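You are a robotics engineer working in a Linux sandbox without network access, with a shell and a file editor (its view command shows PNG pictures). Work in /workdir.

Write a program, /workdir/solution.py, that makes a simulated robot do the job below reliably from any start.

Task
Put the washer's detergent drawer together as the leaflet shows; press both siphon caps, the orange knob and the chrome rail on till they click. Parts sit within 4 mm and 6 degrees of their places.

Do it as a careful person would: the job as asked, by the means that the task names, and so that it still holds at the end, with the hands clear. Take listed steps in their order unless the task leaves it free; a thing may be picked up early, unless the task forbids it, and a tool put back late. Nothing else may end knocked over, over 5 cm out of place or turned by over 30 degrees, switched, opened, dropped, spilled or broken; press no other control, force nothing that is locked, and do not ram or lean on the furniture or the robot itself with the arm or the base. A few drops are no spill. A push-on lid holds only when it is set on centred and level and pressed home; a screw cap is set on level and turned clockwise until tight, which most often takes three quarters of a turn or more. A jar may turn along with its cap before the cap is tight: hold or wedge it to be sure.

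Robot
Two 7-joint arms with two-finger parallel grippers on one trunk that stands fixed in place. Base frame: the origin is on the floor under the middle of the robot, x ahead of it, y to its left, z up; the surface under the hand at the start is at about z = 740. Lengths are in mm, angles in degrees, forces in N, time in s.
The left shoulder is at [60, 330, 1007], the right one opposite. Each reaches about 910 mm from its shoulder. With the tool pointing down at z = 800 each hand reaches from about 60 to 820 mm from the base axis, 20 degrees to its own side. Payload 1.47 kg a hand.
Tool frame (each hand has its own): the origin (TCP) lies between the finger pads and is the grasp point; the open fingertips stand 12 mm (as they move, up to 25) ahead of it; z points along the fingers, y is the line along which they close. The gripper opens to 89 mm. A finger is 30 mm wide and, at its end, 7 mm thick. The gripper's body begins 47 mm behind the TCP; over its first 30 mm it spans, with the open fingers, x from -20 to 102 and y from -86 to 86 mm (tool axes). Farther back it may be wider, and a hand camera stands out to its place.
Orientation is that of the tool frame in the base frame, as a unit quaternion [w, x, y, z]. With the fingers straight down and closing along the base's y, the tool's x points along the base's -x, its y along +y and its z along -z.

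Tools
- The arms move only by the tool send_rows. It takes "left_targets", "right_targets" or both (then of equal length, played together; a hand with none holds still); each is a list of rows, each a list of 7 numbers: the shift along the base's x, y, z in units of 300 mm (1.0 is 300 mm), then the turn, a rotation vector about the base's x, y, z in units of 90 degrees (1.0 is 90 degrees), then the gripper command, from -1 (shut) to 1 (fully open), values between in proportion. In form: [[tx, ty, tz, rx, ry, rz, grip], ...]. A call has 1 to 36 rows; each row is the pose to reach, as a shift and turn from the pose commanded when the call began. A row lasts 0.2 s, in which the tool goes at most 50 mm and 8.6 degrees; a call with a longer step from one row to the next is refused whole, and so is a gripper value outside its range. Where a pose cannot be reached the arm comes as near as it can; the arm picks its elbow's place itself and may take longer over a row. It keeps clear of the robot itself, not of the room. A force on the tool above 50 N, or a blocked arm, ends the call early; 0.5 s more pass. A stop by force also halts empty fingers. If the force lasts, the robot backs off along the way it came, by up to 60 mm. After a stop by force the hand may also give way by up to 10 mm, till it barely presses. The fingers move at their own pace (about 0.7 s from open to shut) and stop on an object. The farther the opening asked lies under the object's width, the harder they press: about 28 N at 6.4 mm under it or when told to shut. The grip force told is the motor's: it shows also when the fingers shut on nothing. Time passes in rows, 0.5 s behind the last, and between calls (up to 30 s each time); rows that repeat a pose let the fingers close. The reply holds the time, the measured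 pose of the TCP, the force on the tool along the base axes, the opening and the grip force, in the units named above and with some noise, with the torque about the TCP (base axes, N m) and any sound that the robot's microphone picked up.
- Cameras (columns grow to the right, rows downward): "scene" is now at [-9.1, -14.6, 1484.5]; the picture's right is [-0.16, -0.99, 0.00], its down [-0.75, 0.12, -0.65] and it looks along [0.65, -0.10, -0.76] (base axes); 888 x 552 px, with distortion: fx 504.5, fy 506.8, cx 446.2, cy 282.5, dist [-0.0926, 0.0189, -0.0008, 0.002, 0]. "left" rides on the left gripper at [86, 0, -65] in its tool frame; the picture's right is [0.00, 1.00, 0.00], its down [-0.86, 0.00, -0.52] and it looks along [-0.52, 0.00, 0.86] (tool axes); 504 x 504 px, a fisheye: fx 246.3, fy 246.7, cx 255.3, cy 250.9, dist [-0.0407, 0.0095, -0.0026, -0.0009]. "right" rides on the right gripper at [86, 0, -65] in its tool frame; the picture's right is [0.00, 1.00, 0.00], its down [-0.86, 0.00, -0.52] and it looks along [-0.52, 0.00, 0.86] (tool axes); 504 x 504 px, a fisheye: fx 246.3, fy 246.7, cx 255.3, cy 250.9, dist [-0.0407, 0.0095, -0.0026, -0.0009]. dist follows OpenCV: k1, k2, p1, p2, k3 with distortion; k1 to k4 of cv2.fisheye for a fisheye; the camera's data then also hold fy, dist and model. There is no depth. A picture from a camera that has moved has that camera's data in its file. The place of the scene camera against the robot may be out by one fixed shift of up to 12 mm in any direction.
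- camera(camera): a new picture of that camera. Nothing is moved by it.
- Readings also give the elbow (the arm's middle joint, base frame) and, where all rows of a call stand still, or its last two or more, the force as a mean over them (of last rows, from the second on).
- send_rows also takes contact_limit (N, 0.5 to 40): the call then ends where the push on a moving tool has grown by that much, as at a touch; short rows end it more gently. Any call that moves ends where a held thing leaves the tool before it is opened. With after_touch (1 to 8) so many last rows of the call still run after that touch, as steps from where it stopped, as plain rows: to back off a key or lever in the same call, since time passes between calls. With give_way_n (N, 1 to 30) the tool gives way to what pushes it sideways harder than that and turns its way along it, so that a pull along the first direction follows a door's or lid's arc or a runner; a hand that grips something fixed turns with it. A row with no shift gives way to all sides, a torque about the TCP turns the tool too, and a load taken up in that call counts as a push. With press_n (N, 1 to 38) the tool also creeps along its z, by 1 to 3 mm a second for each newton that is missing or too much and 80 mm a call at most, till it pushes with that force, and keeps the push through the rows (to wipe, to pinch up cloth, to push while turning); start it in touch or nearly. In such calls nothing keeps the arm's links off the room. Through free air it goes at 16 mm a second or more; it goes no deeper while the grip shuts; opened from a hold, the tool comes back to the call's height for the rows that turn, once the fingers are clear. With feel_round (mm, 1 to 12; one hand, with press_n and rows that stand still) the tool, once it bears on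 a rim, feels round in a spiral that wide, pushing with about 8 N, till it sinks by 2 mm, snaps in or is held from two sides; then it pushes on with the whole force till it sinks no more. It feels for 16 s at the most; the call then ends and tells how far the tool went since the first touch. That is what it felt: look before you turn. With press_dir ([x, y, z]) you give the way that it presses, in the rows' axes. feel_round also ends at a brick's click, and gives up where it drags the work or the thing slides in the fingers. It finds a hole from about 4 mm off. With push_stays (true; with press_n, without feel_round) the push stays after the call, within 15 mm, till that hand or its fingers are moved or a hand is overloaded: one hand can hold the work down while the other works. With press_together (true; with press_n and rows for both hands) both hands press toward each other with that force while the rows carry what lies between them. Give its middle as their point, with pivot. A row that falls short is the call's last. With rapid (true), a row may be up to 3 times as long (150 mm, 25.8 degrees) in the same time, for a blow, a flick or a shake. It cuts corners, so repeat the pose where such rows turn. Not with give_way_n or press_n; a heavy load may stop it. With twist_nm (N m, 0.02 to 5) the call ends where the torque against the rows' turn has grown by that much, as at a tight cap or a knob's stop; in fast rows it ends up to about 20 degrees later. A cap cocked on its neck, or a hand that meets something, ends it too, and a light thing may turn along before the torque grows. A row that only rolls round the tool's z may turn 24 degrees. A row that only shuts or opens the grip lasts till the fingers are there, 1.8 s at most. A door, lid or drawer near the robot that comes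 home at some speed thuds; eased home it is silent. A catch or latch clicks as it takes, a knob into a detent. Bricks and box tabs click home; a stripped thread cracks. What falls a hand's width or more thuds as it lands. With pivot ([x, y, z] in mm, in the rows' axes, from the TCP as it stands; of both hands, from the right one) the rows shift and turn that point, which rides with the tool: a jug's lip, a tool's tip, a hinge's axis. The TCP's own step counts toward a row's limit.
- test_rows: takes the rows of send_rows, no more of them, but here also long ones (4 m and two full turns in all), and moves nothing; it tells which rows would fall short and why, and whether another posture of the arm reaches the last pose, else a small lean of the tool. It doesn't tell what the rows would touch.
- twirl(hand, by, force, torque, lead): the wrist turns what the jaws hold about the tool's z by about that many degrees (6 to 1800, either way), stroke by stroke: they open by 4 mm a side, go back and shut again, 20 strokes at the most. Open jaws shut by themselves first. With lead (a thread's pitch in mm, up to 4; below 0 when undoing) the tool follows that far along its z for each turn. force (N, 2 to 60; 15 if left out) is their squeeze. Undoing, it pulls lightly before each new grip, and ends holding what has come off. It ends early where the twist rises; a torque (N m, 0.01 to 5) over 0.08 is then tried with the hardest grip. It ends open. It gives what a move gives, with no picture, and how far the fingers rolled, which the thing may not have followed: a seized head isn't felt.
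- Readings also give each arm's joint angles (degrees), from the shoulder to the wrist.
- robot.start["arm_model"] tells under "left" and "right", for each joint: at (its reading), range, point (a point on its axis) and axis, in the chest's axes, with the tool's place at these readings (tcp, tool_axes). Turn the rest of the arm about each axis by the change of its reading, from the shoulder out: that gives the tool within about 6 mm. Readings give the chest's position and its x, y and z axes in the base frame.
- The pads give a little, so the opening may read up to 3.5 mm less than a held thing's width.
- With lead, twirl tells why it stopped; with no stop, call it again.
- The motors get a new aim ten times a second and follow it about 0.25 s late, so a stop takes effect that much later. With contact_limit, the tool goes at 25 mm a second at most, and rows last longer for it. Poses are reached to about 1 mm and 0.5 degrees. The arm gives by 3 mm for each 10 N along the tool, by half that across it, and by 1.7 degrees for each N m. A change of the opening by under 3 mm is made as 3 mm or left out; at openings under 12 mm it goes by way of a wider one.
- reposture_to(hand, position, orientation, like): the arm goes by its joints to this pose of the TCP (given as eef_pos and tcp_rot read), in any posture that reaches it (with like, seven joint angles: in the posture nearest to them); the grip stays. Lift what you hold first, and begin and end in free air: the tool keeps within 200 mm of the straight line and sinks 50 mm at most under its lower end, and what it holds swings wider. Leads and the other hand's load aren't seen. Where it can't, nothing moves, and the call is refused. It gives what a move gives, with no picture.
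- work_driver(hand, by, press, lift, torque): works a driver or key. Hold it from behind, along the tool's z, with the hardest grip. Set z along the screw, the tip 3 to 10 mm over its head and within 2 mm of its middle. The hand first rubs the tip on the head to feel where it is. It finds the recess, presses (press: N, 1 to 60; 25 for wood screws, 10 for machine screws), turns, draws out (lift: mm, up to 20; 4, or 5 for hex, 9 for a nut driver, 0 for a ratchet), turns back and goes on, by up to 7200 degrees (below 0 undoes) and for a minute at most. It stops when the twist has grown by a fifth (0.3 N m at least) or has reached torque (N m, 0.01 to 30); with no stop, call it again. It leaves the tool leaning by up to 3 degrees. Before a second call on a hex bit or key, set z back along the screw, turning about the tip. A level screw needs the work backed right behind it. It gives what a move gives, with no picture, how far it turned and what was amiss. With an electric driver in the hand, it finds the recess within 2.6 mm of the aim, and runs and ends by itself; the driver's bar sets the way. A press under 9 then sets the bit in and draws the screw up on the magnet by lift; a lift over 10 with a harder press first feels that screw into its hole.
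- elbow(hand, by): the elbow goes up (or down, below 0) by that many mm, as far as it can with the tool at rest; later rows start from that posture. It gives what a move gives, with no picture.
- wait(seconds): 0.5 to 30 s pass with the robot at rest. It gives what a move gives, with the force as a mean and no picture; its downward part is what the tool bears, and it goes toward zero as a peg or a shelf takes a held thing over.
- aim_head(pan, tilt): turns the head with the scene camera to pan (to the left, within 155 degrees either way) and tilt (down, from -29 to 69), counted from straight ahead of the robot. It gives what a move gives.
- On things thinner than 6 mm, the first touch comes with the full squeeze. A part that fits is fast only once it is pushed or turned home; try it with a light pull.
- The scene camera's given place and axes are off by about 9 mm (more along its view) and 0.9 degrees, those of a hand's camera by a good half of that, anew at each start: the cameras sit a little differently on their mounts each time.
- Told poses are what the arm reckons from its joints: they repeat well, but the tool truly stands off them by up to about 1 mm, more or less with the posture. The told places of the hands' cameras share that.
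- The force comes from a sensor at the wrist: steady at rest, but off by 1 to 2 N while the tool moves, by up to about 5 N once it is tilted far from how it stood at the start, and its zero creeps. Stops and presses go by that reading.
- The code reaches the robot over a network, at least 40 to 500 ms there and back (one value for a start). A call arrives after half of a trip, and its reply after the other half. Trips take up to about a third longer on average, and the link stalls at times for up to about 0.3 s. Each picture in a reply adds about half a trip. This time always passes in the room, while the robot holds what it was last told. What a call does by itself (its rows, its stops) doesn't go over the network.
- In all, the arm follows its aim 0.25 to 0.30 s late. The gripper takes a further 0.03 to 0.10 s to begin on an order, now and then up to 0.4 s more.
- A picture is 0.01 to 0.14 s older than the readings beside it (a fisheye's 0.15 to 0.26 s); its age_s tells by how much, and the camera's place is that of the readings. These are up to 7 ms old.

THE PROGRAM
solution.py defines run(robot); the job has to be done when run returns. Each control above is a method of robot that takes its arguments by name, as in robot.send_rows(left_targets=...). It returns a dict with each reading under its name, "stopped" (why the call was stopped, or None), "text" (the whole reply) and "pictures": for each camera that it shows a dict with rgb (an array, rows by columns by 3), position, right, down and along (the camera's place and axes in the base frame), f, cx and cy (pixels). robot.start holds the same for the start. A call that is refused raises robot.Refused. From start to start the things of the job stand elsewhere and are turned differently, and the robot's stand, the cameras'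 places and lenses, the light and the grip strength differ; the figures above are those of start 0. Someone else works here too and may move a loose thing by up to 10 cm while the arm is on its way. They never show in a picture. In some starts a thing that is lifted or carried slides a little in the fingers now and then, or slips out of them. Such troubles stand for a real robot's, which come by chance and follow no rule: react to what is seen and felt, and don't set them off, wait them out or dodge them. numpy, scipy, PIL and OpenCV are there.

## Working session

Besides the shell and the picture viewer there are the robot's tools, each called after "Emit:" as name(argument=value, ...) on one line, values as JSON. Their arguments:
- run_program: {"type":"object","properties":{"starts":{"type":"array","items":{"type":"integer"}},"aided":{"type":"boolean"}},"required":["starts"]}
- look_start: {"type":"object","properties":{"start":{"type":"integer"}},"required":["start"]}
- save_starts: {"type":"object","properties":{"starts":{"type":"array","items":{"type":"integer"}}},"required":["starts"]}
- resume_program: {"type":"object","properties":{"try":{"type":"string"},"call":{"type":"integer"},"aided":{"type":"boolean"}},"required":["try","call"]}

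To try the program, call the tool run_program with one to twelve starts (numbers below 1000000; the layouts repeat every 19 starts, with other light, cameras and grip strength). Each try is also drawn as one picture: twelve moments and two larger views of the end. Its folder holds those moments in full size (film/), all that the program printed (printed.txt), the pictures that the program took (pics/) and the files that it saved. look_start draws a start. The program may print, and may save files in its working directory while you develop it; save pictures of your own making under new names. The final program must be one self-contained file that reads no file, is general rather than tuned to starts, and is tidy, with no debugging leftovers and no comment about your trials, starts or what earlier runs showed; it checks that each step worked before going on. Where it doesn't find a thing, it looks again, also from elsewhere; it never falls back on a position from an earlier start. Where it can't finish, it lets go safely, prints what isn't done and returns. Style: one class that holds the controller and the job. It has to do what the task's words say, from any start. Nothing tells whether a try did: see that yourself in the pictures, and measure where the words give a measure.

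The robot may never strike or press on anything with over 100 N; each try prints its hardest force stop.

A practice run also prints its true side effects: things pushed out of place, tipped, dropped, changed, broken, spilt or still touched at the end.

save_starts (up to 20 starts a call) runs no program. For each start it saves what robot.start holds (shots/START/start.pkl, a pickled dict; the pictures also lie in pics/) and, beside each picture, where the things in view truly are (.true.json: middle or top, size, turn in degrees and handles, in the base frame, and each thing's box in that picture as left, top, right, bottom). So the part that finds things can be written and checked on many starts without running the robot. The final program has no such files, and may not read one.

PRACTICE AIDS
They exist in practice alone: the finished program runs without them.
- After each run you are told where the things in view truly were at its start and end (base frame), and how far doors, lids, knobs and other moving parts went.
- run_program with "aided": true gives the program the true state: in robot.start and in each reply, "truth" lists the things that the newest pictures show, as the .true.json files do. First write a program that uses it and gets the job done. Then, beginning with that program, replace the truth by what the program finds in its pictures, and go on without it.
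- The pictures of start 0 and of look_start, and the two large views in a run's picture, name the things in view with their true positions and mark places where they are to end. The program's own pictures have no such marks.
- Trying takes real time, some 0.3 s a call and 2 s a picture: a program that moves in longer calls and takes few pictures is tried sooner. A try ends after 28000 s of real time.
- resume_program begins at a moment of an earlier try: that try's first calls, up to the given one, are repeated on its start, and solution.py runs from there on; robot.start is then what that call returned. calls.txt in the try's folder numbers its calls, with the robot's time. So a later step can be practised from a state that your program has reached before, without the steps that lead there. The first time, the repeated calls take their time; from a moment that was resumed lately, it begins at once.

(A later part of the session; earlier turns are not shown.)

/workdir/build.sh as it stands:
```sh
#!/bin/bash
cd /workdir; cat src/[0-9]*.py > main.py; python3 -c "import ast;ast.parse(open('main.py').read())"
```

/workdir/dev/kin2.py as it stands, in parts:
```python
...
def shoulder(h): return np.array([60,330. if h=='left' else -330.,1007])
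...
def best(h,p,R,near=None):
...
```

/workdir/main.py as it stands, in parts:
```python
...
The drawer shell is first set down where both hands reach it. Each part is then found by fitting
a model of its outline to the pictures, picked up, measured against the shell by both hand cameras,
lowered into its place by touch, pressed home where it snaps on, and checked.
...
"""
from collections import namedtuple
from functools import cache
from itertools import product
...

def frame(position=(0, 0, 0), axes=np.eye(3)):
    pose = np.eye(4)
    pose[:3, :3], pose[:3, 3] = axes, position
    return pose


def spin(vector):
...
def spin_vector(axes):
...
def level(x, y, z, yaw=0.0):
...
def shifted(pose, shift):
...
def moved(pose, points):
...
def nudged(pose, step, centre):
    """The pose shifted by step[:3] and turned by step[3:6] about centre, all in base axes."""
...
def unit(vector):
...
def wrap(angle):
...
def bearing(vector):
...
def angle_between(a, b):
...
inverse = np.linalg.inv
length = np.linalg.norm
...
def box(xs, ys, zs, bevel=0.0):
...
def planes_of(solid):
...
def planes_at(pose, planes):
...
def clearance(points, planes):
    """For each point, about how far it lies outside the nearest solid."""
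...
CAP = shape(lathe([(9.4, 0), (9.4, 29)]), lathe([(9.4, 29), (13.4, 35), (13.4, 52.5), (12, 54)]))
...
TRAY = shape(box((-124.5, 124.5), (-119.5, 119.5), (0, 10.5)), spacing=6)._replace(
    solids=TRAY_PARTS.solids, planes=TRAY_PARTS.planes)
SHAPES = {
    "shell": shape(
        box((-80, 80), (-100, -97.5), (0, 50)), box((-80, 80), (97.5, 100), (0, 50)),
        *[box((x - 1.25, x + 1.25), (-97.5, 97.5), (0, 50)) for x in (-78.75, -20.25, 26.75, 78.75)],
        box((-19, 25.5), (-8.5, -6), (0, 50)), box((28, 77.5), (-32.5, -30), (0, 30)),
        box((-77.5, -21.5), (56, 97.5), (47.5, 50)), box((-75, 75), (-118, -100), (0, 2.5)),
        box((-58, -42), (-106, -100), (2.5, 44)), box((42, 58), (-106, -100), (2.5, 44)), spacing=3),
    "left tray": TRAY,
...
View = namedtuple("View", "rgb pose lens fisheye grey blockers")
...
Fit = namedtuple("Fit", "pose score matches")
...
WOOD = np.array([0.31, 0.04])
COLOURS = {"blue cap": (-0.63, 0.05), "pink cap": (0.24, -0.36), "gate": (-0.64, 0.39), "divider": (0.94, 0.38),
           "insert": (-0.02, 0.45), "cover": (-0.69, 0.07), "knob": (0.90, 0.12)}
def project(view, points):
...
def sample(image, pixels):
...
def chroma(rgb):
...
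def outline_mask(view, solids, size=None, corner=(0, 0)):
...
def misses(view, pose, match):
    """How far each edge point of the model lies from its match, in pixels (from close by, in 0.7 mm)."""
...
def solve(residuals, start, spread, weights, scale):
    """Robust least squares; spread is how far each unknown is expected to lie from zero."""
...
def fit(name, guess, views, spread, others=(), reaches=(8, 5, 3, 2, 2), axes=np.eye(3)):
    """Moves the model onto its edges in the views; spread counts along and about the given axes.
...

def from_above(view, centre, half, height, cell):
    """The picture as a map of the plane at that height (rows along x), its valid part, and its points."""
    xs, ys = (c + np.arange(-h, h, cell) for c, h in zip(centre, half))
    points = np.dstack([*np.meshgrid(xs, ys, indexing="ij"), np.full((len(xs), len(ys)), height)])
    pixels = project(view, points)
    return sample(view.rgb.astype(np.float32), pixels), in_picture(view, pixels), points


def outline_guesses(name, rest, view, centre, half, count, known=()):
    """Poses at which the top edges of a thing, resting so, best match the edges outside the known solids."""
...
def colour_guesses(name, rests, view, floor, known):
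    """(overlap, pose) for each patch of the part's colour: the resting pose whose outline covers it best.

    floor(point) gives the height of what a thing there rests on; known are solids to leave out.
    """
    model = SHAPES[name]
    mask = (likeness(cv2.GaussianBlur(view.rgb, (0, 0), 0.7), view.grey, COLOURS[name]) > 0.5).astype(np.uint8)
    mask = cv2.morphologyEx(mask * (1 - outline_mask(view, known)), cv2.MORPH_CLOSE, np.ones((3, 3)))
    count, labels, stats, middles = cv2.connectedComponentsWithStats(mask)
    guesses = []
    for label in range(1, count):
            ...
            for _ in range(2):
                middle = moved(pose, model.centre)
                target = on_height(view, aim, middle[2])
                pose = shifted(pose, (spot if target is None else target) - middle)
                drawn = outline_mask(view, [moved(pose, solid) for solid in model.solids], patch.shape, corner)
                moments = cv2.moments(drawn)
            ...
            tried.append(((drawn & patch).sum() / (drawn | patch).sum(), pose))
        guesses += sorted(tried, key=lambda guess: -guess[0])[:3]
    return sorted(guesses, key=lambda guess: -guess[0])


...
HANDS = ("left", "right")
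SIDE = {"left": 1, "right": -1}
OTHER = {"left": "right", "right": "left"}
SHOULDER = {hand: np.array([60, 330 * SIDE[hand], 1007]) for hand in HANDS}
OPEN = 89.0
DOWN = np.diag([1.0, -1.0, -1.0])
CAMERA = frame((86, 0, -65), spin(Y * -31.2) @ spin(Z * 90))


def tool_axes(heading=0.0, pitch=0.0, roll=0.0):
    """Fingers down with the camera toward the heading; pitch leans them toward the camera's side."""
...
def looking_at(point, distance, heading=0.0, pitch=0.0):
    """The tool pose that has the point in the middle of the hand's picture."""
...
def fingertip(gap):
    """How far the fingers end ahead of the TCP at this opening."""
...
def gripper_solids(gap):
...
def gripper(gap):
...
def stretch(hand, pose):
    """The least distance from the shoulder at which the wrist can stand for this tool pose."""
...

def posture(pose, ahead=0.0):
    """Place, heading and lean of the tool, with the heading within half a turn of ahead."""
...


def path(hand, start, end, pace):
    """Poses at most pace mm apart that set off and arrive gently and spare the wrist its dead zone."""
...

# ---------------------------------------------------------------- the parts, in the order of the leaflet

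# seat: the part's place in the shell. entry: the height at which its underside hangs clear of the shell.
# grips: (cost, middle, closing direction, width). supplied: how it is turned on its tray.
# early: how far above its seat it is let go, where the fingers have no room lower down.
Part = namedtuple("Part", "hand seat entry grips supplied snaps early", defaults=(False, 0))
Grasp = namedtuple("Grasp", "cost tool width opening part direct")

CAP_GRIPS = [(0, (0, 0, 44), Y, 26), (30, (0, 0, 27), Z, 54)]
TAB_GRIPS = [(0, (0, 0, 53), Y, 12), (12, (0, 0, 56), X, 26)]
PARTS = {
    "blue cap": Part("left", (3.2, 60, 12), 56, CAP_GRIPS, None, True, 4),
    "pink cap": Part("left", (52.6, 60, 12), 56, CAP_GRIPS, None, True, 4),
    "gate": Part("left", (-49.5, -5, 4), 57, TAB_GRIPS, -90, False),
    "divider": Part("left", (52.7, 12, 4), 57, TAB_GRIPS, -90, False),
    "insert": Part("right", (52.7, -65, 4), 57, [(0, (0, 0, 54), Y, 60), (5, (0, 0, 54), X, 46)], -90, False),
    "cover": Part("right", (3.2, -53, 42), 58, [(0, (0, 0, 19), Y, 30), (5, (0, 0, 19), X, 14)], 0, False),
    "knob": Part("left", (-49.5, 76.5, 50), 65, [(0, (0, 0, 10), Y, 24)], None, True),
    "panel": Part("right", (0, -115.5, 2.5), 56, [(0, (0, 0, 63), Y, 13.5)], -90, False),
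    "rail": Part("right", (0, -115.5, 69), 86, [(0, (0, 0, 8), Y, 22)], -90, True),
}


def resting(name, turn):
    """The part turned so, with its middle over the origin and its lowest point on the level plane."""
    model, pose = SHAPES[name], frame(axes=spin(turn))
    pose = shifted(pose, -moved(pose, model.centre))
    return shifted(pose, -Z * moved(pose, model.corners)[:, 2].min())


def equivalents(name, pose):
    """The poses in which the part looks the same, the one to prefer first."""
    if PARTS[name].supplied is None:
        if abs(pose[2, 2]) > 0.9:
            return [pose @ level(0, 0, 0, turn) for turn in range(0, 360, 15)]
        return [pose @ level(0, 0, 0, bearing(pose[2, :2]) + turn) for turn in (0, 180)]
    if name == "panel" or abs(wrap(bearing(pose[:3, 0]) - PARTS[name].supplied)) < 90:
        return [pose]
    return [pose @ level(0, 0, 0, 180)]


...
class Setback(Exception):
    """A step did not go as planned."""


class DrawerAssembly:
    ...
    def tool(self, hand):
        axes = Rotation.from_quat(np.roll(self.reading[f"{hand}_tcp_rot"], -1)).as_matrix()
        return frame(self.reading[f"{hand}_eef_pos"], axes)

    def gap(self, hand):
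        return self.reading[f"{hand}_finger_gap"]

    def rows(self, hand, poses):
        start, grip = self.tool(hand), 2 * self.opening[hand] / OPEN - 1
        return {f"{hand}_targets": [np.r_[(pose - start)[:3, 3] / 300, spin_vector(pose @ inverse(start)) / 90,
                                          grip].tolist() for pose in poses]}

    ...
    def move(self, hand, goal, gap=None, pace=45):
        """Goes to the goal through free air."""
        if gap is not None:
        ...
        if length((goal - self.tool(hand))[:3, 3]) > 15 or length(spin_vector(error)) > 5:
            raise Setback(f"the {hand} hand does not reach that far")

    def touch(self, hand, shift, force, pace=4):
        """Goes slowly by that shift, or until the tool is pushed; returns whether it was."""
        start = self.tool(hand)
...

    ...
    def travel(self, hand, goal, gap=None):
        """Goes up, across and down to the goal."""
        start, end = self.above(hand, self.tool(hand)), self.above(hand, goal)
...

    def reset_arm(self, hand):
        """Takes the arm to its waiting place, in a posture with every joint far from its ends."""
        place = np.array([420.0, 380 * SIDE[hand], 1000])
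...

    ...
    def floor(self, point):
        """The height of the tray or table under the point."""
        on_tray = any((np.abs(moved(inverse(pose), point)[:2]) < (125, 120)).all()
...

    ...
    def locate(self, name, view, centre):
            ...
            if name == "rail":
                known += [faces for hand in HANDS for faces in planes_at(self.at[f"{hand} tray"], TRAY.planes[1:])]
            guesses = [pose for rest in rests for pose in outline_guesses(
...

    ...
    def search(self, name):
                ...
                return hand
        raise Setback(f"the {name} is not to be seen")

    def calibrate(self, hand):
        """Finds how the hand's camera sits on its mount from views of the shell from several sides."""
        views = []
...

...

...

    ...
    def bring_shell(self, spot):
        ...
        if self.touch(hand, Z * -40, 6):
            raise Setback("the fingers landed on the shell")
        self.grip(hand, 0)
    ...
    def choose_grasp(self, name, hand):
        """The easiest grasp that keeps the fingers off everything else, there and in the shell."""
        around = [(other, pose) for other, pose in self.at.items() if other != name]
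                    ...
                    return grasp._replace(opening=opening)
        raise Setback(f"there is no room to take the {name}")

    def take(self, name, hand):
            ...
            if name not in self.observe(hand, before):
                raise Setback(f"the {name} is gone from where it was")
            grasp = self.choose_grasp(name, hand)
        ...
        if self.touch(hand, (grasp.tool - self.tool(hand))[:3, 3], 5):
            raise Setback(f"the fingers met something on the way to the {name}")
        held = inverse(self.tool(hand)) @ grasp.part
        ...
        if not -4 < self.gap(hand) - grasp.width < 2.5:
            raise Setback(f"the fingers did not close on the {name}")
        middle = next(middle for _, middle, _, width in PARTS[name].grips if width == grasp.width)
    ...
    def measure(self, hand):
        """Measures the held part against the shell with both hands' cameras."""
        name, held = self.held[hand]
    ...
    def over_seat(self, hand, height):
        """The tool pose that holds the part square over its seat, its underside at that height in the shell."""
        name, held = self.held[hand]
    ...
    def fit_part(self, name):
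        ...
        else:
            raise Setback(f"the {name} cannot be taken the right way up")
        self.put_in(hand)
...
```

View /tmp/s.png

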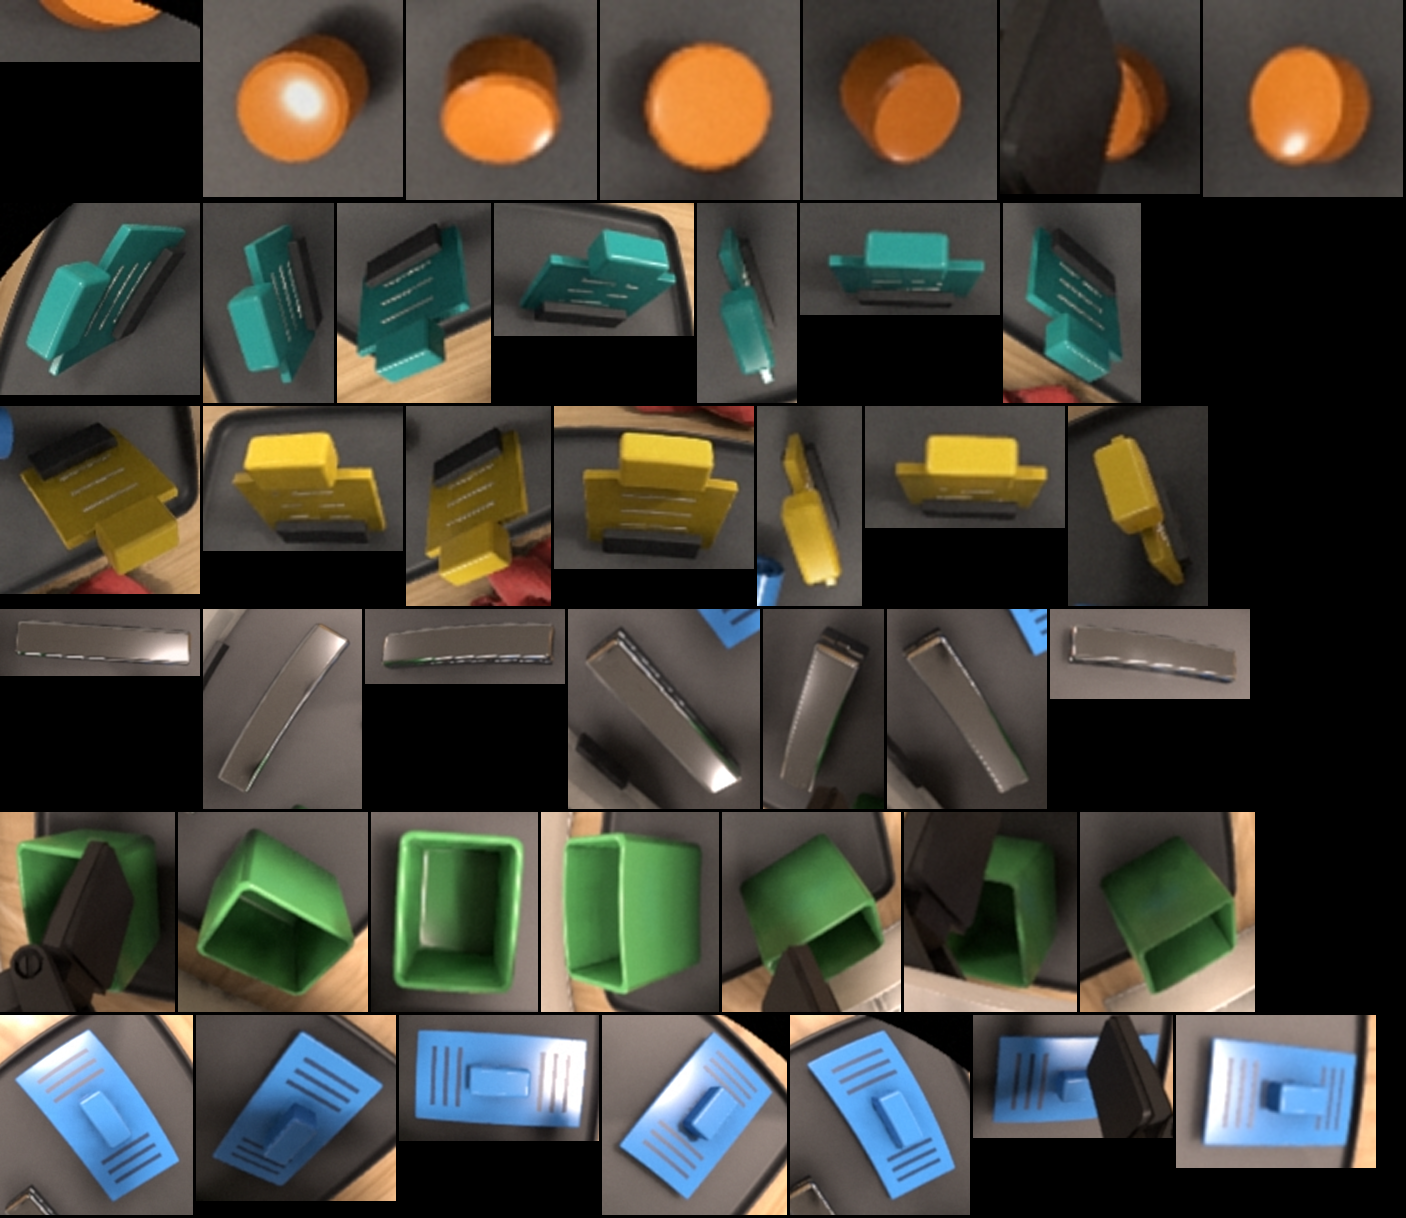

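```bash
cd /workdir && cp src/4_job.py /tmp/4_job_old.py && cp src/3_hand.py /tmp/3_hand_old.py && python3 - <<'E'
p='src/3_hand.py'; s=open(p).read()
head=s[:s.index('# ---------------------------------------------------------------- the parts')]
tail='''# ---------------------------------------------------------------- the parts, in the order of the leaflet

# tray: on which side it is supplied. supplied: how it is turned there (None: it is round).
# seat: its place in the shell. entry: the height at which its underside hangs clear of the shell.
# early: how far above its seat it may be let go. top: where it is pressed.
# grips: (cost, middle, closing direction, width). rests: the turns in which it can lie, the usual one first.
Part = namedtuple("Part", "tray supplied seat entry early top snaps grips rests")
Grasp = namedtuple("Grasp", "cost tool width held direct opening", defaults=(0,))
Hold = namedtuple("Hold", "hand name pose width")


def cap(x):
    return Part("left", None, (x, 60, 12), 56, 12, (0, 0, 54.3), True,
                [(0, (0, 0, 44), Y, 26), (30, (0, 0, 27), Z, 54)], (Y * 86, Y * 0, Y * 180))


def plate(x, y):
    return Part("left", -90, (x, y, 4), 57, 16, (0, 0, 62), False,
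                [(0, (0, 0, 53), Y, 12), (12, (0, 0, 56), X, 26)], (X * 0, X * 85))


PARTS = {
    "blue cap": cap(3.2),
    "pink cap": cap(52.6),
    "gate": plate(-49.5, -5),
    "divider": plate(52.7, 12),
    "insert": Part("right", -90, (52.7, -65, 4), 57, 16, (0, 29, 58), False,
                   [(0, (0, 0, 54), Y, 60), (5, (0, 0, 54), X, 46)], (X * 0, X * 90, Y * 90)),
    "cover": Part("right", 0, (3.2, -53, 42), 58, 2, (0, 0, 25), False,
                  [(0, (0, 0, 19), Y, 30), (5, (0, 0, 19), X, 14)], (X * 0,)),
    "knob": Part("left", None, (-49.5, 76.5, 50), 65, 2, (0, 0, 16.3), True,
                 [(0, (0, 0, 10), unit(Y - X), 24)], (X * 0, X * 90)),
    "panel": Part("right", -90, (0, -116, 4), 56, 16, (0, 0, 77), False,
                  [(0, (0, 0, 63), Y, 13.5), (0, (-68, 0, 34.5), Z, 69), (0, (68, 0, 34.5), Z, 69)],
                  (X * 0, X * 90, X * -90)),
    "rail": Part("right", -90, (0, -116, 74), 88, 0, (0, 0, 15), True, [(0, (0, 0, 8), Y, 22)], (X * 0,)),
}


def resting(name, turn):
    """The part turned so, with its middle over the origin and its lowest point on the level plane."""
    model, pose = SHAPES[name], frame(axes=spin(turn))
    pose = shifted(pose, -moved(pose, model.centre))
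    return shifted(pose, -Z * moved(pose, model.corners)[:, 2].min())


def equivalents(name, pose):
    """The poses that the part may be taken to have, given that it looks the same in them."""
    part, standing = PARTS[name], abs(pose[2, 2]) > 0.8
    if name == "panel":
        turns = [0]
    elif part.supplied is not None:
        turns = [180 * (abs(wrap(bearing(pose[:3, 0]) - part.supplied)) > 90)] if standing else [0, 180]
    elif standing:
        turns = range(0, 360, 20)
    else:
        turns = [bearing(pose[2, :2]) - bearing(part.grips[0][2]) + turn for turn in (90, -90)]
    return [pose @ level(0, 0, 0, turn) for turn in turns]


def twist(hand, tool):
    """How far the hand's camera is turned from pointing away from the shoulder."""
    ahead = bearing(tool[:3, 3] - SHOULDER[hand])
    return posture(tool, ahead)[3] - ahead


def placeable(held):
    """Whether the wrist can hold a part upright over the shell, given its pose in the tool frame."""
    return held[2, 2] < -0.68 and abs(posture(inverse(held))[3]) < 100


def passable(hand, held):
    """Whether the hand has the part by its top and bottom, the top toward the other hand."""
    return held[1, 2] * SIDE[hand] > 0.9


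def grasps(name, hand, pose, now):
    """Every way of taking the part that the arm reaches, the easiest from its present pose first."""
    found = []
    rolls = (0, 3, -3, 6, -6, 9, -9) + ((20, -20) if SHAPES[name] is CAP else ())
    for part, (cost, middle, closing, width), side in product(equivalents(name, pose), PARTS[name].grips, (1, -1)):
        middle, across = moved(part, middle), side * part[:3, :3] @ closing
        slant = np.degrees(np.arcsin(np.clip(across[2], -1, 1)))
        heading = bearing(across) + 90
        turn = abs(wrap(heading - bearing(middle - SHOULDER[hand])))
        if abs(slant) > 30 or turn > TWIST:
            continue
        for pitch, roll in product((0, 12, -12, 24, -24, 45, 55), rolls):
            axes = tool_axes(heading, pitch, roll - slant)
            squared = nudged(part, np.r_[0, 0, 0, np.degrees(np.cross(across, axes[:, 1]))], middle)
            tool = frame(middle + axes @ (pitch / 8, 0, -fingertip(width)), axes)
            limit = REACH if pitch < 30 else 450
            if max(stretch(hand, tool), stretch(hand, tool @ frame(Z * -HOVER))) > limit:
                continue
            held = inverse(tool) @ squared
            effort = cost + 0.5 * abs(pitch) + 5 * min(abs(roll), 10) + 0.05 * turn
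            effort += 0.1 * length(spin_vector(tool @ inverse(now)))
            options = [(effort + (250 if name == "panel" and passable(hand, held) else 300), False)]
            if placeable(held):
                options.append((effort + 0.7 * angle_between(held[:3, 2], -Z), True))
            found += [Grasp(total + 3 * (9 - depth), tool @ frame(Z * depth), width, shifted(held, Z * -depth), direct)
                      for (total, direct), depth in product(options, (9, 6, 3))]
    return sorted(found, key=lambda grasp: grasp.cost)


'''
head=head.replace('''OPEN = 89.0
''','''OPEN = 89.0
REACH = 642.0  # from the shoulder to the wrist
TWIST = 125.0  # the wrist's turn to either side
HOVER = 55.0  # from here the last look is taken before a grasp
''')
open(p,'w').write(head+tail)
E
cat > src/4_job.py <<'E'
# ---------------------------------------------------------------- the job

TABLE = 740.0  # roughly; its height is taken by touch
CLEAR = 96.0  # above the table: everything on it is lower than this
CROSS_WALL = np.array([3.25, -7.25, 30.0])  # the shell is carried by this point
WALL_JOINT = np.array([-20.25, -7.25, 50.0])  # and its height is felt here
NUDGES = ((0, 0), (0, -0.9), (0, 0.9), (1.2, 0), (-1.2, 0))  # tried in turn where a part does not go in
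ATTEMPTS = 6


class Setback(Exception):
    """A step did not go as planned."""


class DrawerAssembly:
    def __init__(self, robot):
        self.robot, self.reading = robot, robot.start
        self.opening = dict.fromkeys(HANDS, OPEN)
        self.mount = dict.fromkeys(("scene", *HANDS), np.eye(4))
        self.grey = {}
        self.table = TABLE
        self.bench = None  # the place on the table to work at
        self.at = {}  # where each thing was last seen
        self.held = None
        self.fitted = []  # the parts in the shell
        self.fallen = set()
        self.missed = []  # tool poses at which a grasp came to nothing
        self.clicked = False

    # ------------------------------------------------------------ moving

    def tool(self, hand):
        axes = Rotation.from_quat(np.roll(self.reading[f"{hand}_tcp_rot"], -1)).as_matrix()
        return frame(self.reading[f"{hand}_eef_pos"], axes)

    def gap(self, hand):
        return self.reading[f"{hand}_finger_gap"]

    def holding(self, hand):
        return self.held is not None and self.held.hand == hand

    def held_pose(self):
        return self.tool(self.held.hand) @ self.held.pose

    def send(self, hand, poses, **options):
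        """Plays the poses, listening for a click and minding that the held part is still there."""
        start, grip = self.tool(hand), 2 * self.opening[hand] / OPEN - 1
        rows = [np.r_[(pose - start)[:3, 3] / 300, spin_vector(pose @ inverse(start)) / 90, grip].tolist()
                for pose in poses]
        self.reading = self.robot.send_rows(**{f"{hand}_targets": rows}, **options)
        self.clicked |= bool(re.search(r"heard:.*(snap|click)", self.reading["text"]))
        if self.held and (self.gap(self.held.hand) < self.held.width - 6 or "left the tool" in self.reading["text"]):
            name, pose, self.held = self.held.name, self.held_pose(), None
            self.at[name] = shifted(pose, Z * (self.table - moved(pose, SHAPES[name].corners)[:, 2].min()))
            self.fallen.add(name)
            raise Setback(f"the {name} slipped out of the fingers")

    def move(self, hand, goal, gap=None, pace=45):
        """Goes to the goal through free air."""
        if gap is not None:
            self.opening[hand] = gap
        poses = path(hand, self.tool(hand), goal, pace)
        if len(poses) > 22:
            self.move(hand, poses[len(poses) // 2], pace=pace)
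            return self.move(hand, goal, pace=pace)
        self.send(hand, poses + [goal])
        if self.reading["stopped"]:
            raise Setback(self.reading["stopped"])
        tool = self.tool(hand)
        if length((goal - tool)[:3, 3]) > 15 or length(spin_vector(goal @ inverse(tool))) > 5:
            raise Setback(f"the {hand} hand does not reach that far")

    def touch(self, hand, shift, force, pace=2):
        """Goes slowly by that shift, or until the tool is pushed; returns whether it was."""
        start = self.tool(hand)
        count = int(min(length(shift) / pace + 1, 36))
        self.send(hand, [shifted(start, shift * (n + 1) / count) for n in range(count)], contact_limit=force)
        return bool(self.reading["stopped"])

    def grip(self, hand, gap):
        self.opening[hand] = float(np.clip(gap, 0, OPEN))
        self.send(hand, [self.tool(hand)] * 2)

    def above(self, hand, pose):
        """The pose, raised till the hand and its load pass over everything, and kept within reach."""
        corners = [gripper(26).corners, gripper(round(self.opening[hand])).corners]
        if self.holding(hand):
            corners.append(moved(self.held.pose, SHAPES[self.held.name].corners))
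        pose = shifted(pose, Z * max(self.table + CLEAR - moved(pose, np.vstack(corners))[:, 2].min(), 0))
        return shifted(pose, inward(hand, pose) * max(stretch(hand, pose) - REACH + 10, 0))

    def rise(self, hand):
        goal = self.above(hand, self.tool(hand))
        if goal[2, 3] > self.tool(hand)[2, 3] + 3:
            self.move(hand, goal, pace=25)

    def travel(self, hand, goal, gap=None):
        """Goes up, across and down to the goal."""
        self.rise(hand)
        over = self.above(hand, goal)
        self.move(hand, over, gap)
        if over[2, 3] > goal[2, 3]:
            self.move(hand, goal, pace=20)

    def park(self, hand):
        if length(self.tool(hand)[:3, 3] - PARKED[hand]) > 20:
            self.travel(hand, frame(PARKED[hand], DOWN))

    def reset_arm(self, hand):
        """Takes the arm to its waiting place, in a posture with every joint far from its ends."""
        tool = self.tool(hand)
        if length(tool[:3, 3] - PARKED[hand]) > 150 or tool[2, 3] < self.table + 200:
            self.send(hand, path(hand, tool, frame(PARKED[hand], tool[:3, :3]), 45))
        self.reading = self.robot.reposture_to(hand=hand, position=PARKED[hand].tolist(), orientation=[0, 1, 0, 0],
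                                               like=[0, 0, 0, 115, 0, 65, 0])

    def hand_for(self, point):
        """The hand on the point's side; the other one is taken out of its way."""
        hand = "left" if point[1] > 0 else "right"
        if (point[1] - self.tool(OTHER[hand])[1, 3]) * SIDE[hand] < 230:
            self.park(OTHER[hand])
        return hand

    # ------------------------------------------------------------ what is where

    def planes(self, *without):
        return [faces for name, pose in self.at.items() if name not in without and SHAPES[name] is not TRAY
                for faces in planes_at(pose, SHAPES[name].planes)]

    def solids(self, names):
        return [moved(self.at[name], solid) for name in names for solid in SHAPES[name].solids]

    def middle(self, name):
        return moved(self.at[name], SHAPES[name].centre)

    def seat(self, name):
        return self.at["shell"] @ frame(PARTS[name].seat)

    def set_shell(self, pose):
        self.at["shell"] = pose
        self.at.update({name: self.seat(name) for name in self.fitted})

    def floor(self, point):
        """The height of the tray or table under the point."""
        on_tray = any((np.abs(moved(inverse(self.at[f"{side} tray"]), point)[:2]) < (125, 120)).all() for side in HANDS)
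        return self.table + 4 * on_tray

    def room(self, pose, gap, names):
        """How far the gripper stays from the table and from these things."""
        hand = gripper(round(gap))
        points = moved(pose, hand.points)
        least = points[:, 2].min() - self.table
        for name in names:
            model, place = SHAPES[name], self.at[name]
            own = moved(inverse(place), points)
            near = ((own > model.corners.min(0) - 8) & (own < model.corners.max(0) + 8)).all(1)
            if near.any():
                least = min(least, clearance(own[near], model.planes).min(),
                            clearance(moved(inverse(pose) @ place, model.points), hand.planes).min())
        return least

    # ------------------------------------------------------------ looking

    def picture(self, camera):
        shot = self.robot.camera(camera=camera)["pictures"][camera]
        axes = Rotation.from_matrix(np.array([shot["right"], shot["down"], shot["along"]]).T).as_matrix()
        lens = np.array([shot["f"], shot["fy"], shot["cx"], shot["cy"], *shot["dist"]])
        blockers = [planes_of(moved(self.tool(hand), solid)) for hand in HANDS
                    for solid in gripper_solids(self.gap(hand))]
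        view = View(np.ascontiguousarray(shot["rgb"]), frame(shot["position"], axes) @ self.mount[camera], lens,
                    camera != "scene", None, blockers)
        if camera not in self.grey:
            image, valid, _ = from_above(view, (380, 0), (70, 450), TABLE, 5)
            self.grey[camera] = np.median(chroma(image[valid]), axis=0) - WOOD
        return view._replace(grey=self.grey[camera])

    def find_large(self, name, view, centre, half):
        """The best fit for the shell or a tray within that stretch of the table."""
        spread = (12, 12, 12, 1, 1, 5) if name == "shell" else (10, 10, 1, 0.3, 0.3, 5)
        guesses = outline_guesses(name, level(0, 0, self.table), view, centre[:2], half, 3)
        found = best_fit(fit(name, guess, [view], spread) for guess in guesses)
        ray = found.pose[:3, 3] + 30 * Z - view.pose[:3, 3]
        place = found.pose[:3, 3] + ray * (self.table - found.pose[2, 3]) / ray[2]
        return found._replace(pose=level(*place, bearing(found.pose[:3, 0])))

    def survey(self):
        """Finds the shell with the head's camera, and returns the picture."""
        for pan, tilt in ((0, 52), (15, 46), (-15, 46)):
            self.reading = self.robot.aim_head(pan=pan, tilt=tilt)
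            view = self.picture("scene")
            found = self.find_large("shell", view, (530, 0), (290, 320))
            if found.score > 0.45:
                self.set_shell(found.pose)
                return view
        raise Setback("the shell is not to be seen")

    def find_shell(self, hand):
        """Finds the shell from close above; asks the head's camera if it is not where it was."""
        for _ in range(2):
            self.travel(hand, looking_at(moved(self.at["shell"], Z * 50), 230, 0, 31), gap=OPEN)
            found = self.find_large("shell", self.picture(hand), self.at["shell"][:3, 3], (125, 125))
            if found.score > 0.6:
                return self.set_shell(found.pose)
            self.park(hand)
            self.survey()
        raise Setback("the shell is not where it seemed to be")

    def refit_shell(self, views, covers=()):
        """Brings the shell's place up to date from these pictures."""
        found = fit("shell", self.at["shell"], views, (5, 5, 0.5, 0.2, 0.2, 2), [*self.planes("shell"), *covers])
        if found.score < 0.5:
            raise Setback("the shell has been moved")
        self.set_shell(level(*found.pose[:2, 3], self.table, bearing(found.pose[:3, 0])))

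    def guesses(self, name, view, centre, turns):
        """Rough poses for a loose part that rests in one of these turns."""
        rests = [resting(name, turn) for turn in turns]
        if name in COLOURS:
            return colour_guesses(name, rests, view, self.floor, self.solids(self.fitted))
        known = [planes_of(solid) for solid in self.solids(["shell", *self.fitted])]
        if name == "rail":
            known += [faces for side in HANDS for faces in planes_at(self.at[f"{side} tray"], TRAY.planes[1:])]
        found = [pose for rest in rests for pose in outline_guesses(
            name, shifted(rest, Z * self.floor(centre)), view, centre[:2], (130, 130), 3, known)]
        if name == "panel":
            found += [nudged(pose, np.r_[0, 0, 0, Z * 180], moved(pose, SHAPES[name].centre)) for pose in found]
        return found

    def locate(self, name, view, centre, thorough):
        """The best fit for a loose part: where it was, else resting as usual, else resting in any way."""
        if name in self.fallen:
            spread = (8, 8, 3, 5, 5, 10)
        else:
            spread = (8, 8, 0.7, 3, 3, 10) if SHAPES[name] is CAP else (8, 8, 0.3, 0.2, 0.2, 10)
        rests, others = PARTS[name].rests, self.planes(name)
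        found = fit(name, self.at[name], [view], spread, others) if name in self.at else best_fit([])
        for turns in (rests[:1], rests[1:]) if thorough else (rests[:1],):
            if found.score < (0.85 if name in self.fallen else 0.7):
                found = best_fit([found, *(fit(name, guess, [view], spread, others)
                                           for guess in self.guesses(name, view, centre, turns))])
        return found

    def observe(self, hand, centre, wanted):
        """Takes a picture and notes the loose things near the centre; returns whether the wanted part is seen."""
        view = self.picture(hand)
        tray = f"{hand} tray"
        found = best_fit(fit(tray, self.at[tray] @ level(0, 0, 0, turn), [view], (15, 15, 0.3, 0.2, 0.2, 5),
                             reaches=(25, 12, 6, 3, 2)) for turn in (0, 90))
        if found.score > 0.5:
            self.at[tray] = found.pose
        seen = False
        for name, part in PARTS.items():
            near = length((self.middle(name) - centre)[:2]) < 200 if name in self.at else part.tray == hand
            if name == wanted or near and name not in (*self.fitted, "rail"):
                found = self.locate(name, view, centre, name == wanted)
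                if found.score > 0.55:
                    self.at[name] = found.pose
                    seen |= name == wanted
        return seen

    def search(self, name):
        """Looks for the part where it should be, from three sides, and then all over the table."""
        likely = self.middle(name) if name in self.at else self.at[f"{PARTS[name].tray} tray"][:3, 3]
        sweep = sorted((self.bench + (x, y, 0) for x, y in product((-20, 150, 320), range(-540, 400, 180))),
                       key=lambda spot: length(spot - likely))
        for centre, heading, pitch in [(likely, 0, 31), (likely, 30, 20), (likely, -30, 40),
                                       *((spot, 0, 31) for spot in sweep)]:
            hand = self.hand_for(centre)
            self.travel(hand, looking_at(centre, 270, heading, pitch), gap=OPEN)
            if self.observe(hand, centre, name):
                return
        raise Setback(f"the {name} is not to be seen")

    def find_in_hand(self, views):
        """Measures how the held part sits in the fingers, where it may have slid or swung."""
        hand, name, held, _ = self.held
        tool, found = self.tool(hand), best_fit([])
        for slide, swing in product((0, 9), (0, 12, -12)):
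            if found.score < 0.65:
                guess = tool @ nudged(held, np.r_[Z * slide, Y * swing], Z * 15)
                found = best_fit([found, fit(name, guess, views, (4, 1, 4, 1, 6, 1), self.planes(), axes=tool[:3, :3])])
        if found.score < 0.35:
            self.put_down()
            raise Setback(f"the {name} is not to be made out in the hand")
        self.held = self.held._replace(pose=inverse(tool) @ found.pose)

    # ------------------------------------------------------------ getting ready

    def look_around(self):
        """Finds the shell, the trays, and a bare stretch of table within easy reach of both hands."""
        for hand in HANDS:
            self.reset_arm(hand)
        view = self.survey()
        for side in HANDS:
            self.at[f"{side} tray"] = self.find_large(f"{side} tray", view, (620, 260 * SIDE[side]), (200, 200)).pose
        image, valid, grid = from_above(view, (450, 0), (300, 500), self.table, 5)
        shell = cv2.dilate(outline_mask(view, [moved(self.at["shell"], SHAPES["shell"].corners)]), np.ones((9, 9)))
        bare = valid & (length(chroma(image) - view.grey - WOOD, axis=-1) < 0.17)
        taken = cv2.blur(np.float32(~bare & (sample(shell, project(view, grid)) == 0)), (65, 49))
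        self.bench = grid.reshape(-1, 3)[np.argmin(3000 * taken + length(grid[..., :2] - (440, 0), axis=-1))]

    def bring_shell(self):
        """Sets the shell down at the place of work, its front toward the right hand."""
        hand = self.hand_for(self.middle("shell"))
        for _ in range(3):
            self.find_shell(hand)
            shell = self.at["shell"]
            if length((shell[:3, 3] - self.bench)[:2]) < 30 and abs(bearing(shell[:3, 0])) < 10:
                return
            self.travel(hand, self.shell_grasp(45), gap=24)
            self.refit_shell([self.picture(hand)])
            self.move(hand, self.shell_grasp(36), pace=20)
            if self.touch(hand, Z * -36, 6, pace=4):
                raise Setback("the fingers landed on the shell")
            self.grip(hand, 0)
            goal = shifted(level(*self.bench) @ inverse(self.at["shell"]) @ self.tool(hand), Z * 35)
            held = inverse(self.tool(hand)) @ self.at["shell"]
            try:
                self.move(hand, shifted(self.tool(hand), Z * 35), pace=12)
                self.move(hand, frame(goal[:3, 3], self.tool(hand)[:3, :3]), pace=25)
                self.move(hand, goal)
            finally:
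                self.touch(hand, Z * -45, 4, pace=4)
                self.set_shell(self.tool(hand) @ held)
                self.grip(hand, 24)
        raise Setback("the shell does not stay at the place of work")

    def shell_grasp(self, height):
        shell = self.at["shell"]
        return frame(moved(shell, CROSS_WALL) + Z * (fingertip(0) + height), tool_axes(bearing(shell[:3, 0])))

    def feel_table(self):
        """Takes the table's height from a light touch on the shell's walls."""
        hand = "left" if self.tool("left")[1, 3] < -self.tool("right")[1, 3] else "right"
        self.travel(hand, frame(moved(self.at["shell"], WALL_JOINT) + Z * (fingertip(0) + 14), DOWN), gap=0)
        if not self.touch(hand, Z * -26, 3):
            raise Setback("the shell is not under the fingers")
        self.table = self.tool(hand)[2, 3] - fingertip(0) - WALL_JOINT[2]
        self.set_shell(shifted(self.at["shell"], Z * (self.table - self.at["shell"][2, 3])))

    def calibrate(self, hand):
        """Finds how the hand's camera sits on its mount from views of the shell from several sides."""
        self.park(OTHER[hand])
        views = []
        for heading, pitch, aside in ((-90, 0, (60, 0)), (-30, 31, (-30, -70)), (30, -10, (-30, 70)), (90, 0, (60, 0))):
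            self.travel(hand, looking_at(moved(self.at["shell"], (*aside, 50)), 220, heading, pitch), gap=OPEN)
            views.append(self.picture(hand))
        singles = [fit("shell", self.at["shell"], [view], (15, 15, 15, 2, 2, 5), reaches=(16, 8, 5, 3, 2))
                   for view in views]
        matches = [single.matches[0] for single in singles]
        guess = level(*singles[0].pose[:2, 3], self.table, bearing(singles[0].pose[:3, 0]))

        def state(x):
            return nudged(guess, x[:6], guess[:3, 3]), frame(x[6:9], spin(x[9:]))

        def residuals(x):
            shell, mount = state(x)
            return np.concatenate([misses(view._replace(pose=view.pose @ mount), shell, match)
                                   for view, match in zip(views, matches)])

        x = np.zeros(12)
        for scale in (10, 2, 0.6):
            x = solve(residuals, x, np.array([30, 30, 0.03, 0.02, 0.02, 5, 5, 5, 10, 1, 1, 1]),
                      np.concatenate([match.weights for match in matches]), scale)
        if min(single.score for single in singles) < 0.5 or np.mean(np.abs(residuals(x)) < 1) < 0.7:
            raise Setback("the views of the shell do not agree")
        shell, change = state(x)
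        self.set_shell(level(*shell[:2, 3], self.table, bearing(shell[:3, 0])))
        self.mount[hand] = self.mount[hand] @ change

    # ------------------------------------------------------------ taking a part

    def release_height(self, name, held, width):
        """How far above its seat the fingers still have room to let go of the part; None if nowhere."""
        return next((early for early in range(0, PARTS[name].early + 1, 2) if self.room(
            shifted(self.seat(name), Z * early) @ inverse(held), width + 5, ["shell", *self.fitted]) > 1), None)

    def choose_grasp(self, name, hand):
        """The easiest grasp that keeps the fingers off everything else, there and in the shell."""
        around = [other for other in self.at if other != name]
        for grasp in grasps(name, hand, self.at[name], self.tool(hand)):
            if any(length((grasp.tool - missed)[:3, 3]) < 5 and length(spin_vector(grasp.tool @ inverse(missed))) < 10
                   for missed in self.missed):
                continue
            if self.room(grasp.tool, grasp.width, around) < 1.2:
                continue
            if grasp.direct and self.release_height(name, grasp.held, grasp.width) is None:
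                continue
            for opening in (grasp.width + 18, grasp.width + 10):
                if all(self.room(grasp.tool @ frame(Z * -back), opening, self.at) > 1.2 for back in (0, 12, 30, 60)):
                    return grasp._replace(opening=min(opening, OPEN))
        self.missed.clear()
        raise Setback(f"there is no room to take the {name}")

    def take(self, name):
        """Picks the part up, after a last look from just above it."""
        hand = self.hand_for(self.middle(name))
        grasp = self.choose_grasp(name, hand)
        for _ in range(4):
            self.travel(hand, grasp.tool @ frame(Z * -HOVER), gap=grasp.opening)
            if not self.observe(hand, self.middle(name), name):
                raise Setback(f"the {name} is gone from where it was")
            grasp = self.choose_grasp(name, hand)
            change = inverse(self.tool(hand)) @ grasp.tool @ frame(Z * -HOVER)
            if length(change[:3, 3]) < 15 and length(spin_vector(change)) < 15:
                break
        else:
            raise Setback(f"the {name} is seen in a new place each time")
        self.move(hand, grasp.tool @ frame(Z * -30), gap=grasp.opening, pace=20)
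        self.missed.append(grasp.tool)
        self.close_on(hand, name, grasp.tool, grasp.held, grasp.width)
        self.missed.clear()
        del self.at[name]
        self.move(hand, shifted(self.tool(hand), Z * 22), pace=6)

    def close_on(self, hand, name, tool, held, width):
        """Goes the last of the way to the grasp by touch, and shuts the fingers on the part."""
        self.touch(hand, (tool - self.tool(hand))[:3, 3], 5, pace=4)
        short = (inverse(self.tool(hand)) @ tool)[:3, 3]
        if length(short) > 4:
            raise Setback(f"the fingers met something on the way to the {name}")
        self.grip(hand, width - 10)
        if not -4 < self.gap(hand) - width < 2.5:
            raise Setback(f"the fingers did not close on the {name}")
        self.held = Hold(hand, name, shifted(held, short * [1, 0, 1]), self.gap(hand))

    def put_down(self):
        """Puts the held part on the bare table, as near as the wrist allows to how it is best taken again."""
        hand, name, held, _ = self.held
        model, part = SHAPES[name], self.held_pose()
        needed = np.ptp(model.corners, axis=0).max() / 2 + 60
        spot = max((self.bench + Y * SIDE[hand] * way for way in range(190, 340, 20)),
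                   key=lambda spot: min(clearance(np.array([spot + 5 * Z]), self.planes())[0], needed))
        rest = min((resting(name, turn) @ level(0, 0, 0, half) for turn in PARTS[name].rests for half in (0, 180)),
                   key=lambda pose: length(pose[2, :3] - part[2, :3]))
        if PARTS[name].supplied is not None or abs(rest[2, 2]) > 0.8:
            part = frame(axes=spin(np.degrees(np.cross(part[:3, :3] @ rest[2, :3], Z)))) @ part
        if abs(part[2, 2]) > 0.8:
            turn = -bearing(part[:3, 0])
        else:
            turn = (-90 if name == "panel" else 120) * SIDE[hand] - bearing(part[:3, 2])
        wanted = twist(hand, frame(spot, spin(Z * turn) @ (part @ inverse(held))[:3, :3]))
        goal = frame(axes=spin(Z * (turn + np.clip(wanted, -TWIST, TWIST) - wanted))) @ part
        goal = shifted(goal, spot - moved(goal, model.centre))
        goal = shifted(goal, Z * (self.table + 14 - moved(goal, model.corners)[:, 2].min()))
        self.hand_for(spot)
        self.travel(hand, goal @ inverse(held))
        self.touch(hand, Z * -22, 2)
        self.release(16)

    def release(self, margin):
        hand, name = self.held[:2]
        self.at[name], self.held = self.held_pose(), None
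        self.grip(hand, self.gap(hand) + margin)
        self.move(hand, shifted(self.tool(hand), Z * 25), pace=10)

    def hand_over(self):
        """Passes a part that is held by its top and bottom to the other hand, which takes it as it goes in."""
        giver, name, held, _ = self.held
        taker, (_, middle, _, width) = OTHER[giver], PARTS[name].grips[0]
        self.park(taker)
        axes = tool_axes(roll=-45 * SIDE[giver])
        self.travel(giver, frame(self.bench + (150, 0, 180) - axes @ moved(held, SHAPES[name].centre), axes))
        wanted = frame(middle + Z * (fingertip(width) - 9), tool_axes(0 if self.held_pose()[0, 0] > 0 else 180))
        for back in (90, 45):
            self.move(taker, self.held_pose() @ wanted @ frame(Z * -back), gap=width + 30)
            self.find_in_hand([self.picture(hand) for hand in HANDS])
        self.move(taker, self.held_pose() @ wanted @ frame(Z * -30), pace=15)
        self.close_on(taker, name, self.held_pose() @ wanted, inverse(wanted), width)
        self.grip(giver, OPEN)
        self.move(giver, self.tool(giver) @ frame(Z * -70), pace=15)
        self.park(giver)

    def fetch(self, name):
        """Ends with the part held so that it can be put in; takes a new grip on it as often as that needs."""
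        for _ in range(6):
            if not self.held:
                self.search(name)
                self.take(name)
            hand, _, held, width = self.held
            if placeable(held) and self.release_height(name, held, width) is not None:
                return
            if name == "panel" and passable(hand, held):
                self.hand_over()
            else:
                self.put_down()
        raise Setback(f"the {name} cannot be taken the right way up")

    # ------------------------------------------------------------ fitting a part

    def measure(self):
        """Measures the held part against the shell with both hands' cameras."""
        views = [self.picture(hand) for hand in HANDS]
        covers = planes_at(self.held_pose(), SHAPES[self.held.name].planes)
        self.refit_shell(views, covers)
        shell, covers = self.at["shell"], covers + self.planes("shell")
        seen = [fit("shell", shell, [view], (0.7, 0.7, 0.7, 0.1, 0.1, 0.2), covers, reaches=(3, 2)) for view in views]
        self.find_in_hand([view._replace(pose=shell @ inverse(found.pose) @ view.pose)
                           for view, found in zip(views, seen)])

    def over_seat(self, height):
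        """The tool pose that holds the part square over its seat, its underside at that height in the shell."""
        name = self.held.name
        return shifted(self.seat(name), Z * (height - PARTS[name].seat[2])) @ inverse(self.held.pose)

    def line_up(self):
        """Brings the held part to just above its seat, till the pictures show it there."""
        hand, entry = self.held.hand, PARTS[self.held.name].entry
        for _ in range(4):
            self.measure()
            goal, tool = self.over_seat(entry), self.tool(hand)
            self.move(hand, goal, pace=15)
            if length((goal - tool)[:3, 3] * [1, 1, 0.2]) < 1.5 and length(spin_vector(goal @ inverse(tool))) < 1.5:
                return

    def put_in(self):
        """Lowers the held part into its seat by touch, and lets go only once it is in."""
        hand, name, _, width = self.held
        part, watcher = PARTS[name], OTHER[hand]
        self.rise(hand)
        self.travel(watcher, looking_at(moved(self.at["shell"], (*part.seat[:2], part.entry + 15)), 290,
                                        90 * SIDE[watcher], -29), gap=OPEN)
        self.travel(hand, self.above(hand, self.over_seat(part.entry)))
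        for nudge in NUDGES:
            self.line_up()
            if any(nudge):
                self.move(hand, shifted(self.over_seat(part.entry), self.at["shell"][:3, :2] @ nudge), pace=10)
            early = self.release_height(name, self.held.pose, width) or 0
            self.touch(hand, Z * (part.seat[2] + (early or -6) - part.entry), 12)
            if (self.held_pose() - self.seat(name))[2, 3] < early + 6.5:
                self.release(6)
                self.fitted.append(name)
                self.at[name] = self.seat(name)
                return
            self.move(hand, self.over_seat(part.entry), pace=10)
        raise Setback(f"the {name} does not go in")

    def press(self, name):
        """Feels with shut fingers how high the part stands, and pushes it home: if it snaps on, till it clicks."""
        part = PARTS[name]
        hand = min(HANDS, key=lambda hand: length((self.tool(hand)[:3, 3] - self.middle(name))[:2]))
        home = frame(moved(self.seat(name), part.top) + Z * fingertip(0), tool_axes(bearing(self.at["shell"][:3, 0])))
        self.travel(hand, shifted(home, Z * (part.early + 12)), gap=0)
        self.refit_shell([self.picture(OTHER[hand])])
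        touched = self.touch(hand, Z * -(part.early + 20), 4)
        for _ in range(3):
            proud = (self.tool(hand) - home)[2, 3]
            if not touched or proud < -3:
                break
            if proud < 2.5 and (self.clicked or not part.snaps):
                return self.move(hand, shifted(home, Z * 25), pace=12)
            # The arm yields outward under the push; the slant makes up for that.
            touched = self.touch(hand, 32 * (0.18 * inward(hand, home) - Z), 38 if part.snaps and proud < 4 else 15, 1.5)
        self.fitted.remove(name)
        self.fallen.add(name)
        raise Setback(f"the {name} is not home")

    def fit_part(self, name):
        if name not in self.fitted:
            self.fetch(name)
            self.clicked = False
            self.put_in()
        self.press(name)

    # ------------------------------------------------------------ the whole job

    def stand_back(self):
        """Lets go of whatever the fingers have met and takes both arms to their waiting places."""
        for hand in HANDS:
            if not self.holding(hand) and self.opening[hand] < self.gap(hand) - 1:
                self.grip(hand, self.gap(hand) + 10)
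        for hand in sorted(HANDS, key=self.holding):
            self.rise(hand)
            self.reset_arm(hand)

    def persist(self, step, *arguments):
        """Does the step; after a setback it stands back, finds the shell again and begins the step afresh."""
        for attempt in range(ATTEMPTS):
            try:
                if attempt:
                    self.stand_back()
                if attempt and self.bench is not None:
                    self.find_shell(OTHER[self.held.hand] if self.held else self.hand_for(self.middle("shell")))
                return step(*arguments)
            except (Setback, self.robot.Refused) as setback:
                print(f"Setback: {setback}.")
        raise Setback("too many setbacks in one step")

    def prepare(self):
        for step in (self.look_around, self.bring_shell, self.feel_table):
            self.persist(step)
        for hand in sorted(HANDS, key=lambda hand: abs(self.tool(hand)[1, 3])):
            self.persist(self.calibrate, hand)

    def run(self):
        done = []
        try:
            self.prepare()
            for name in PARTS:
                self.persist(self.fit_part, name)
                done.append(name)
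            print("The drawer is put together.")
        except Setback as setback:
            print(f"Given up after {setback}. Not done: {', '.join(name for name in PARTS if name not in done)}.")
        for step in ([self.put_down] if self.held else []) + [self.stand_back]:
            with suppress(Setback, self.robot.Refused):
                step()


def run(robot):
    DrawerAssembly(robot).run()
E
python3 - <<'E'
p='/workdir/src/1_geom.py'; s=open(p).read()
s=s.replace('from collections import namedtuple\n','import re\nfrom collections import namedtuple\nfrom contextlib import suppress\n')
s=s.replace("box((-58, -42), (-106, -100), (2.5, 44)), box((42, 58), (-106, -100), (2.5, 44))","box((-57, -43), (-107, -100), (2.5, 44)), box((43, 57), (-107, -100), (2.5, 44))")
open(p,'w').write(s)
p='/workdir/src/2_vision.py'; s=open(p).read()
s=s.replace('''def from_above(''','''def best_fit(fits):
    return max(fits, key=lambda found: found.score, default=Fit(None, 0.0, []))


def from_above(''')
s=s.replace('''    """(overlap, pose) for each patch of the part's colour: the resting pose whose outline covers it best.
''','''    """The resting poses whose outlines best cover a patch of the part's colour.
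''')
s=s.replace('''        guesses += sorted(tried, key=lambda guess: -guess[0])[:3]
    return sorted(guesses, key=lambda guess: -guess[0])
''','''        guesses += sorted(tried, key=lambda guess: -guess[0])[:3 * len(rests)]
    return [pose for overlap, pose in sorted(guesses, key=lambda guess: -guess[0]) if overlap > 0.45][:4 * len(rests)]
''')
open(p,'w').write(s)
p='/workdir/src/3_hand.py'; s=open(p).read()
s=s.replace('''OPEN = 89.0
''','''PARKED = {hand: np.array([420.0, 380 * SIDE[hand], 1000]) for hand in HANDS}
OPEN = 89.0
''',1)
s=s.replace('''def posture(''','''def inward(hand, pose):
    return unit((SHOULDER[hand] - pose[:3, 3]) * [1, 1, 0])


def posture(''')
open(p,'w').write(s)
E
./build.sh; python3 -c "import main"; python3 -m pyflakes main.py 2>/dev/null | head; wc -l main.py
```

```text
1246 main.py
```

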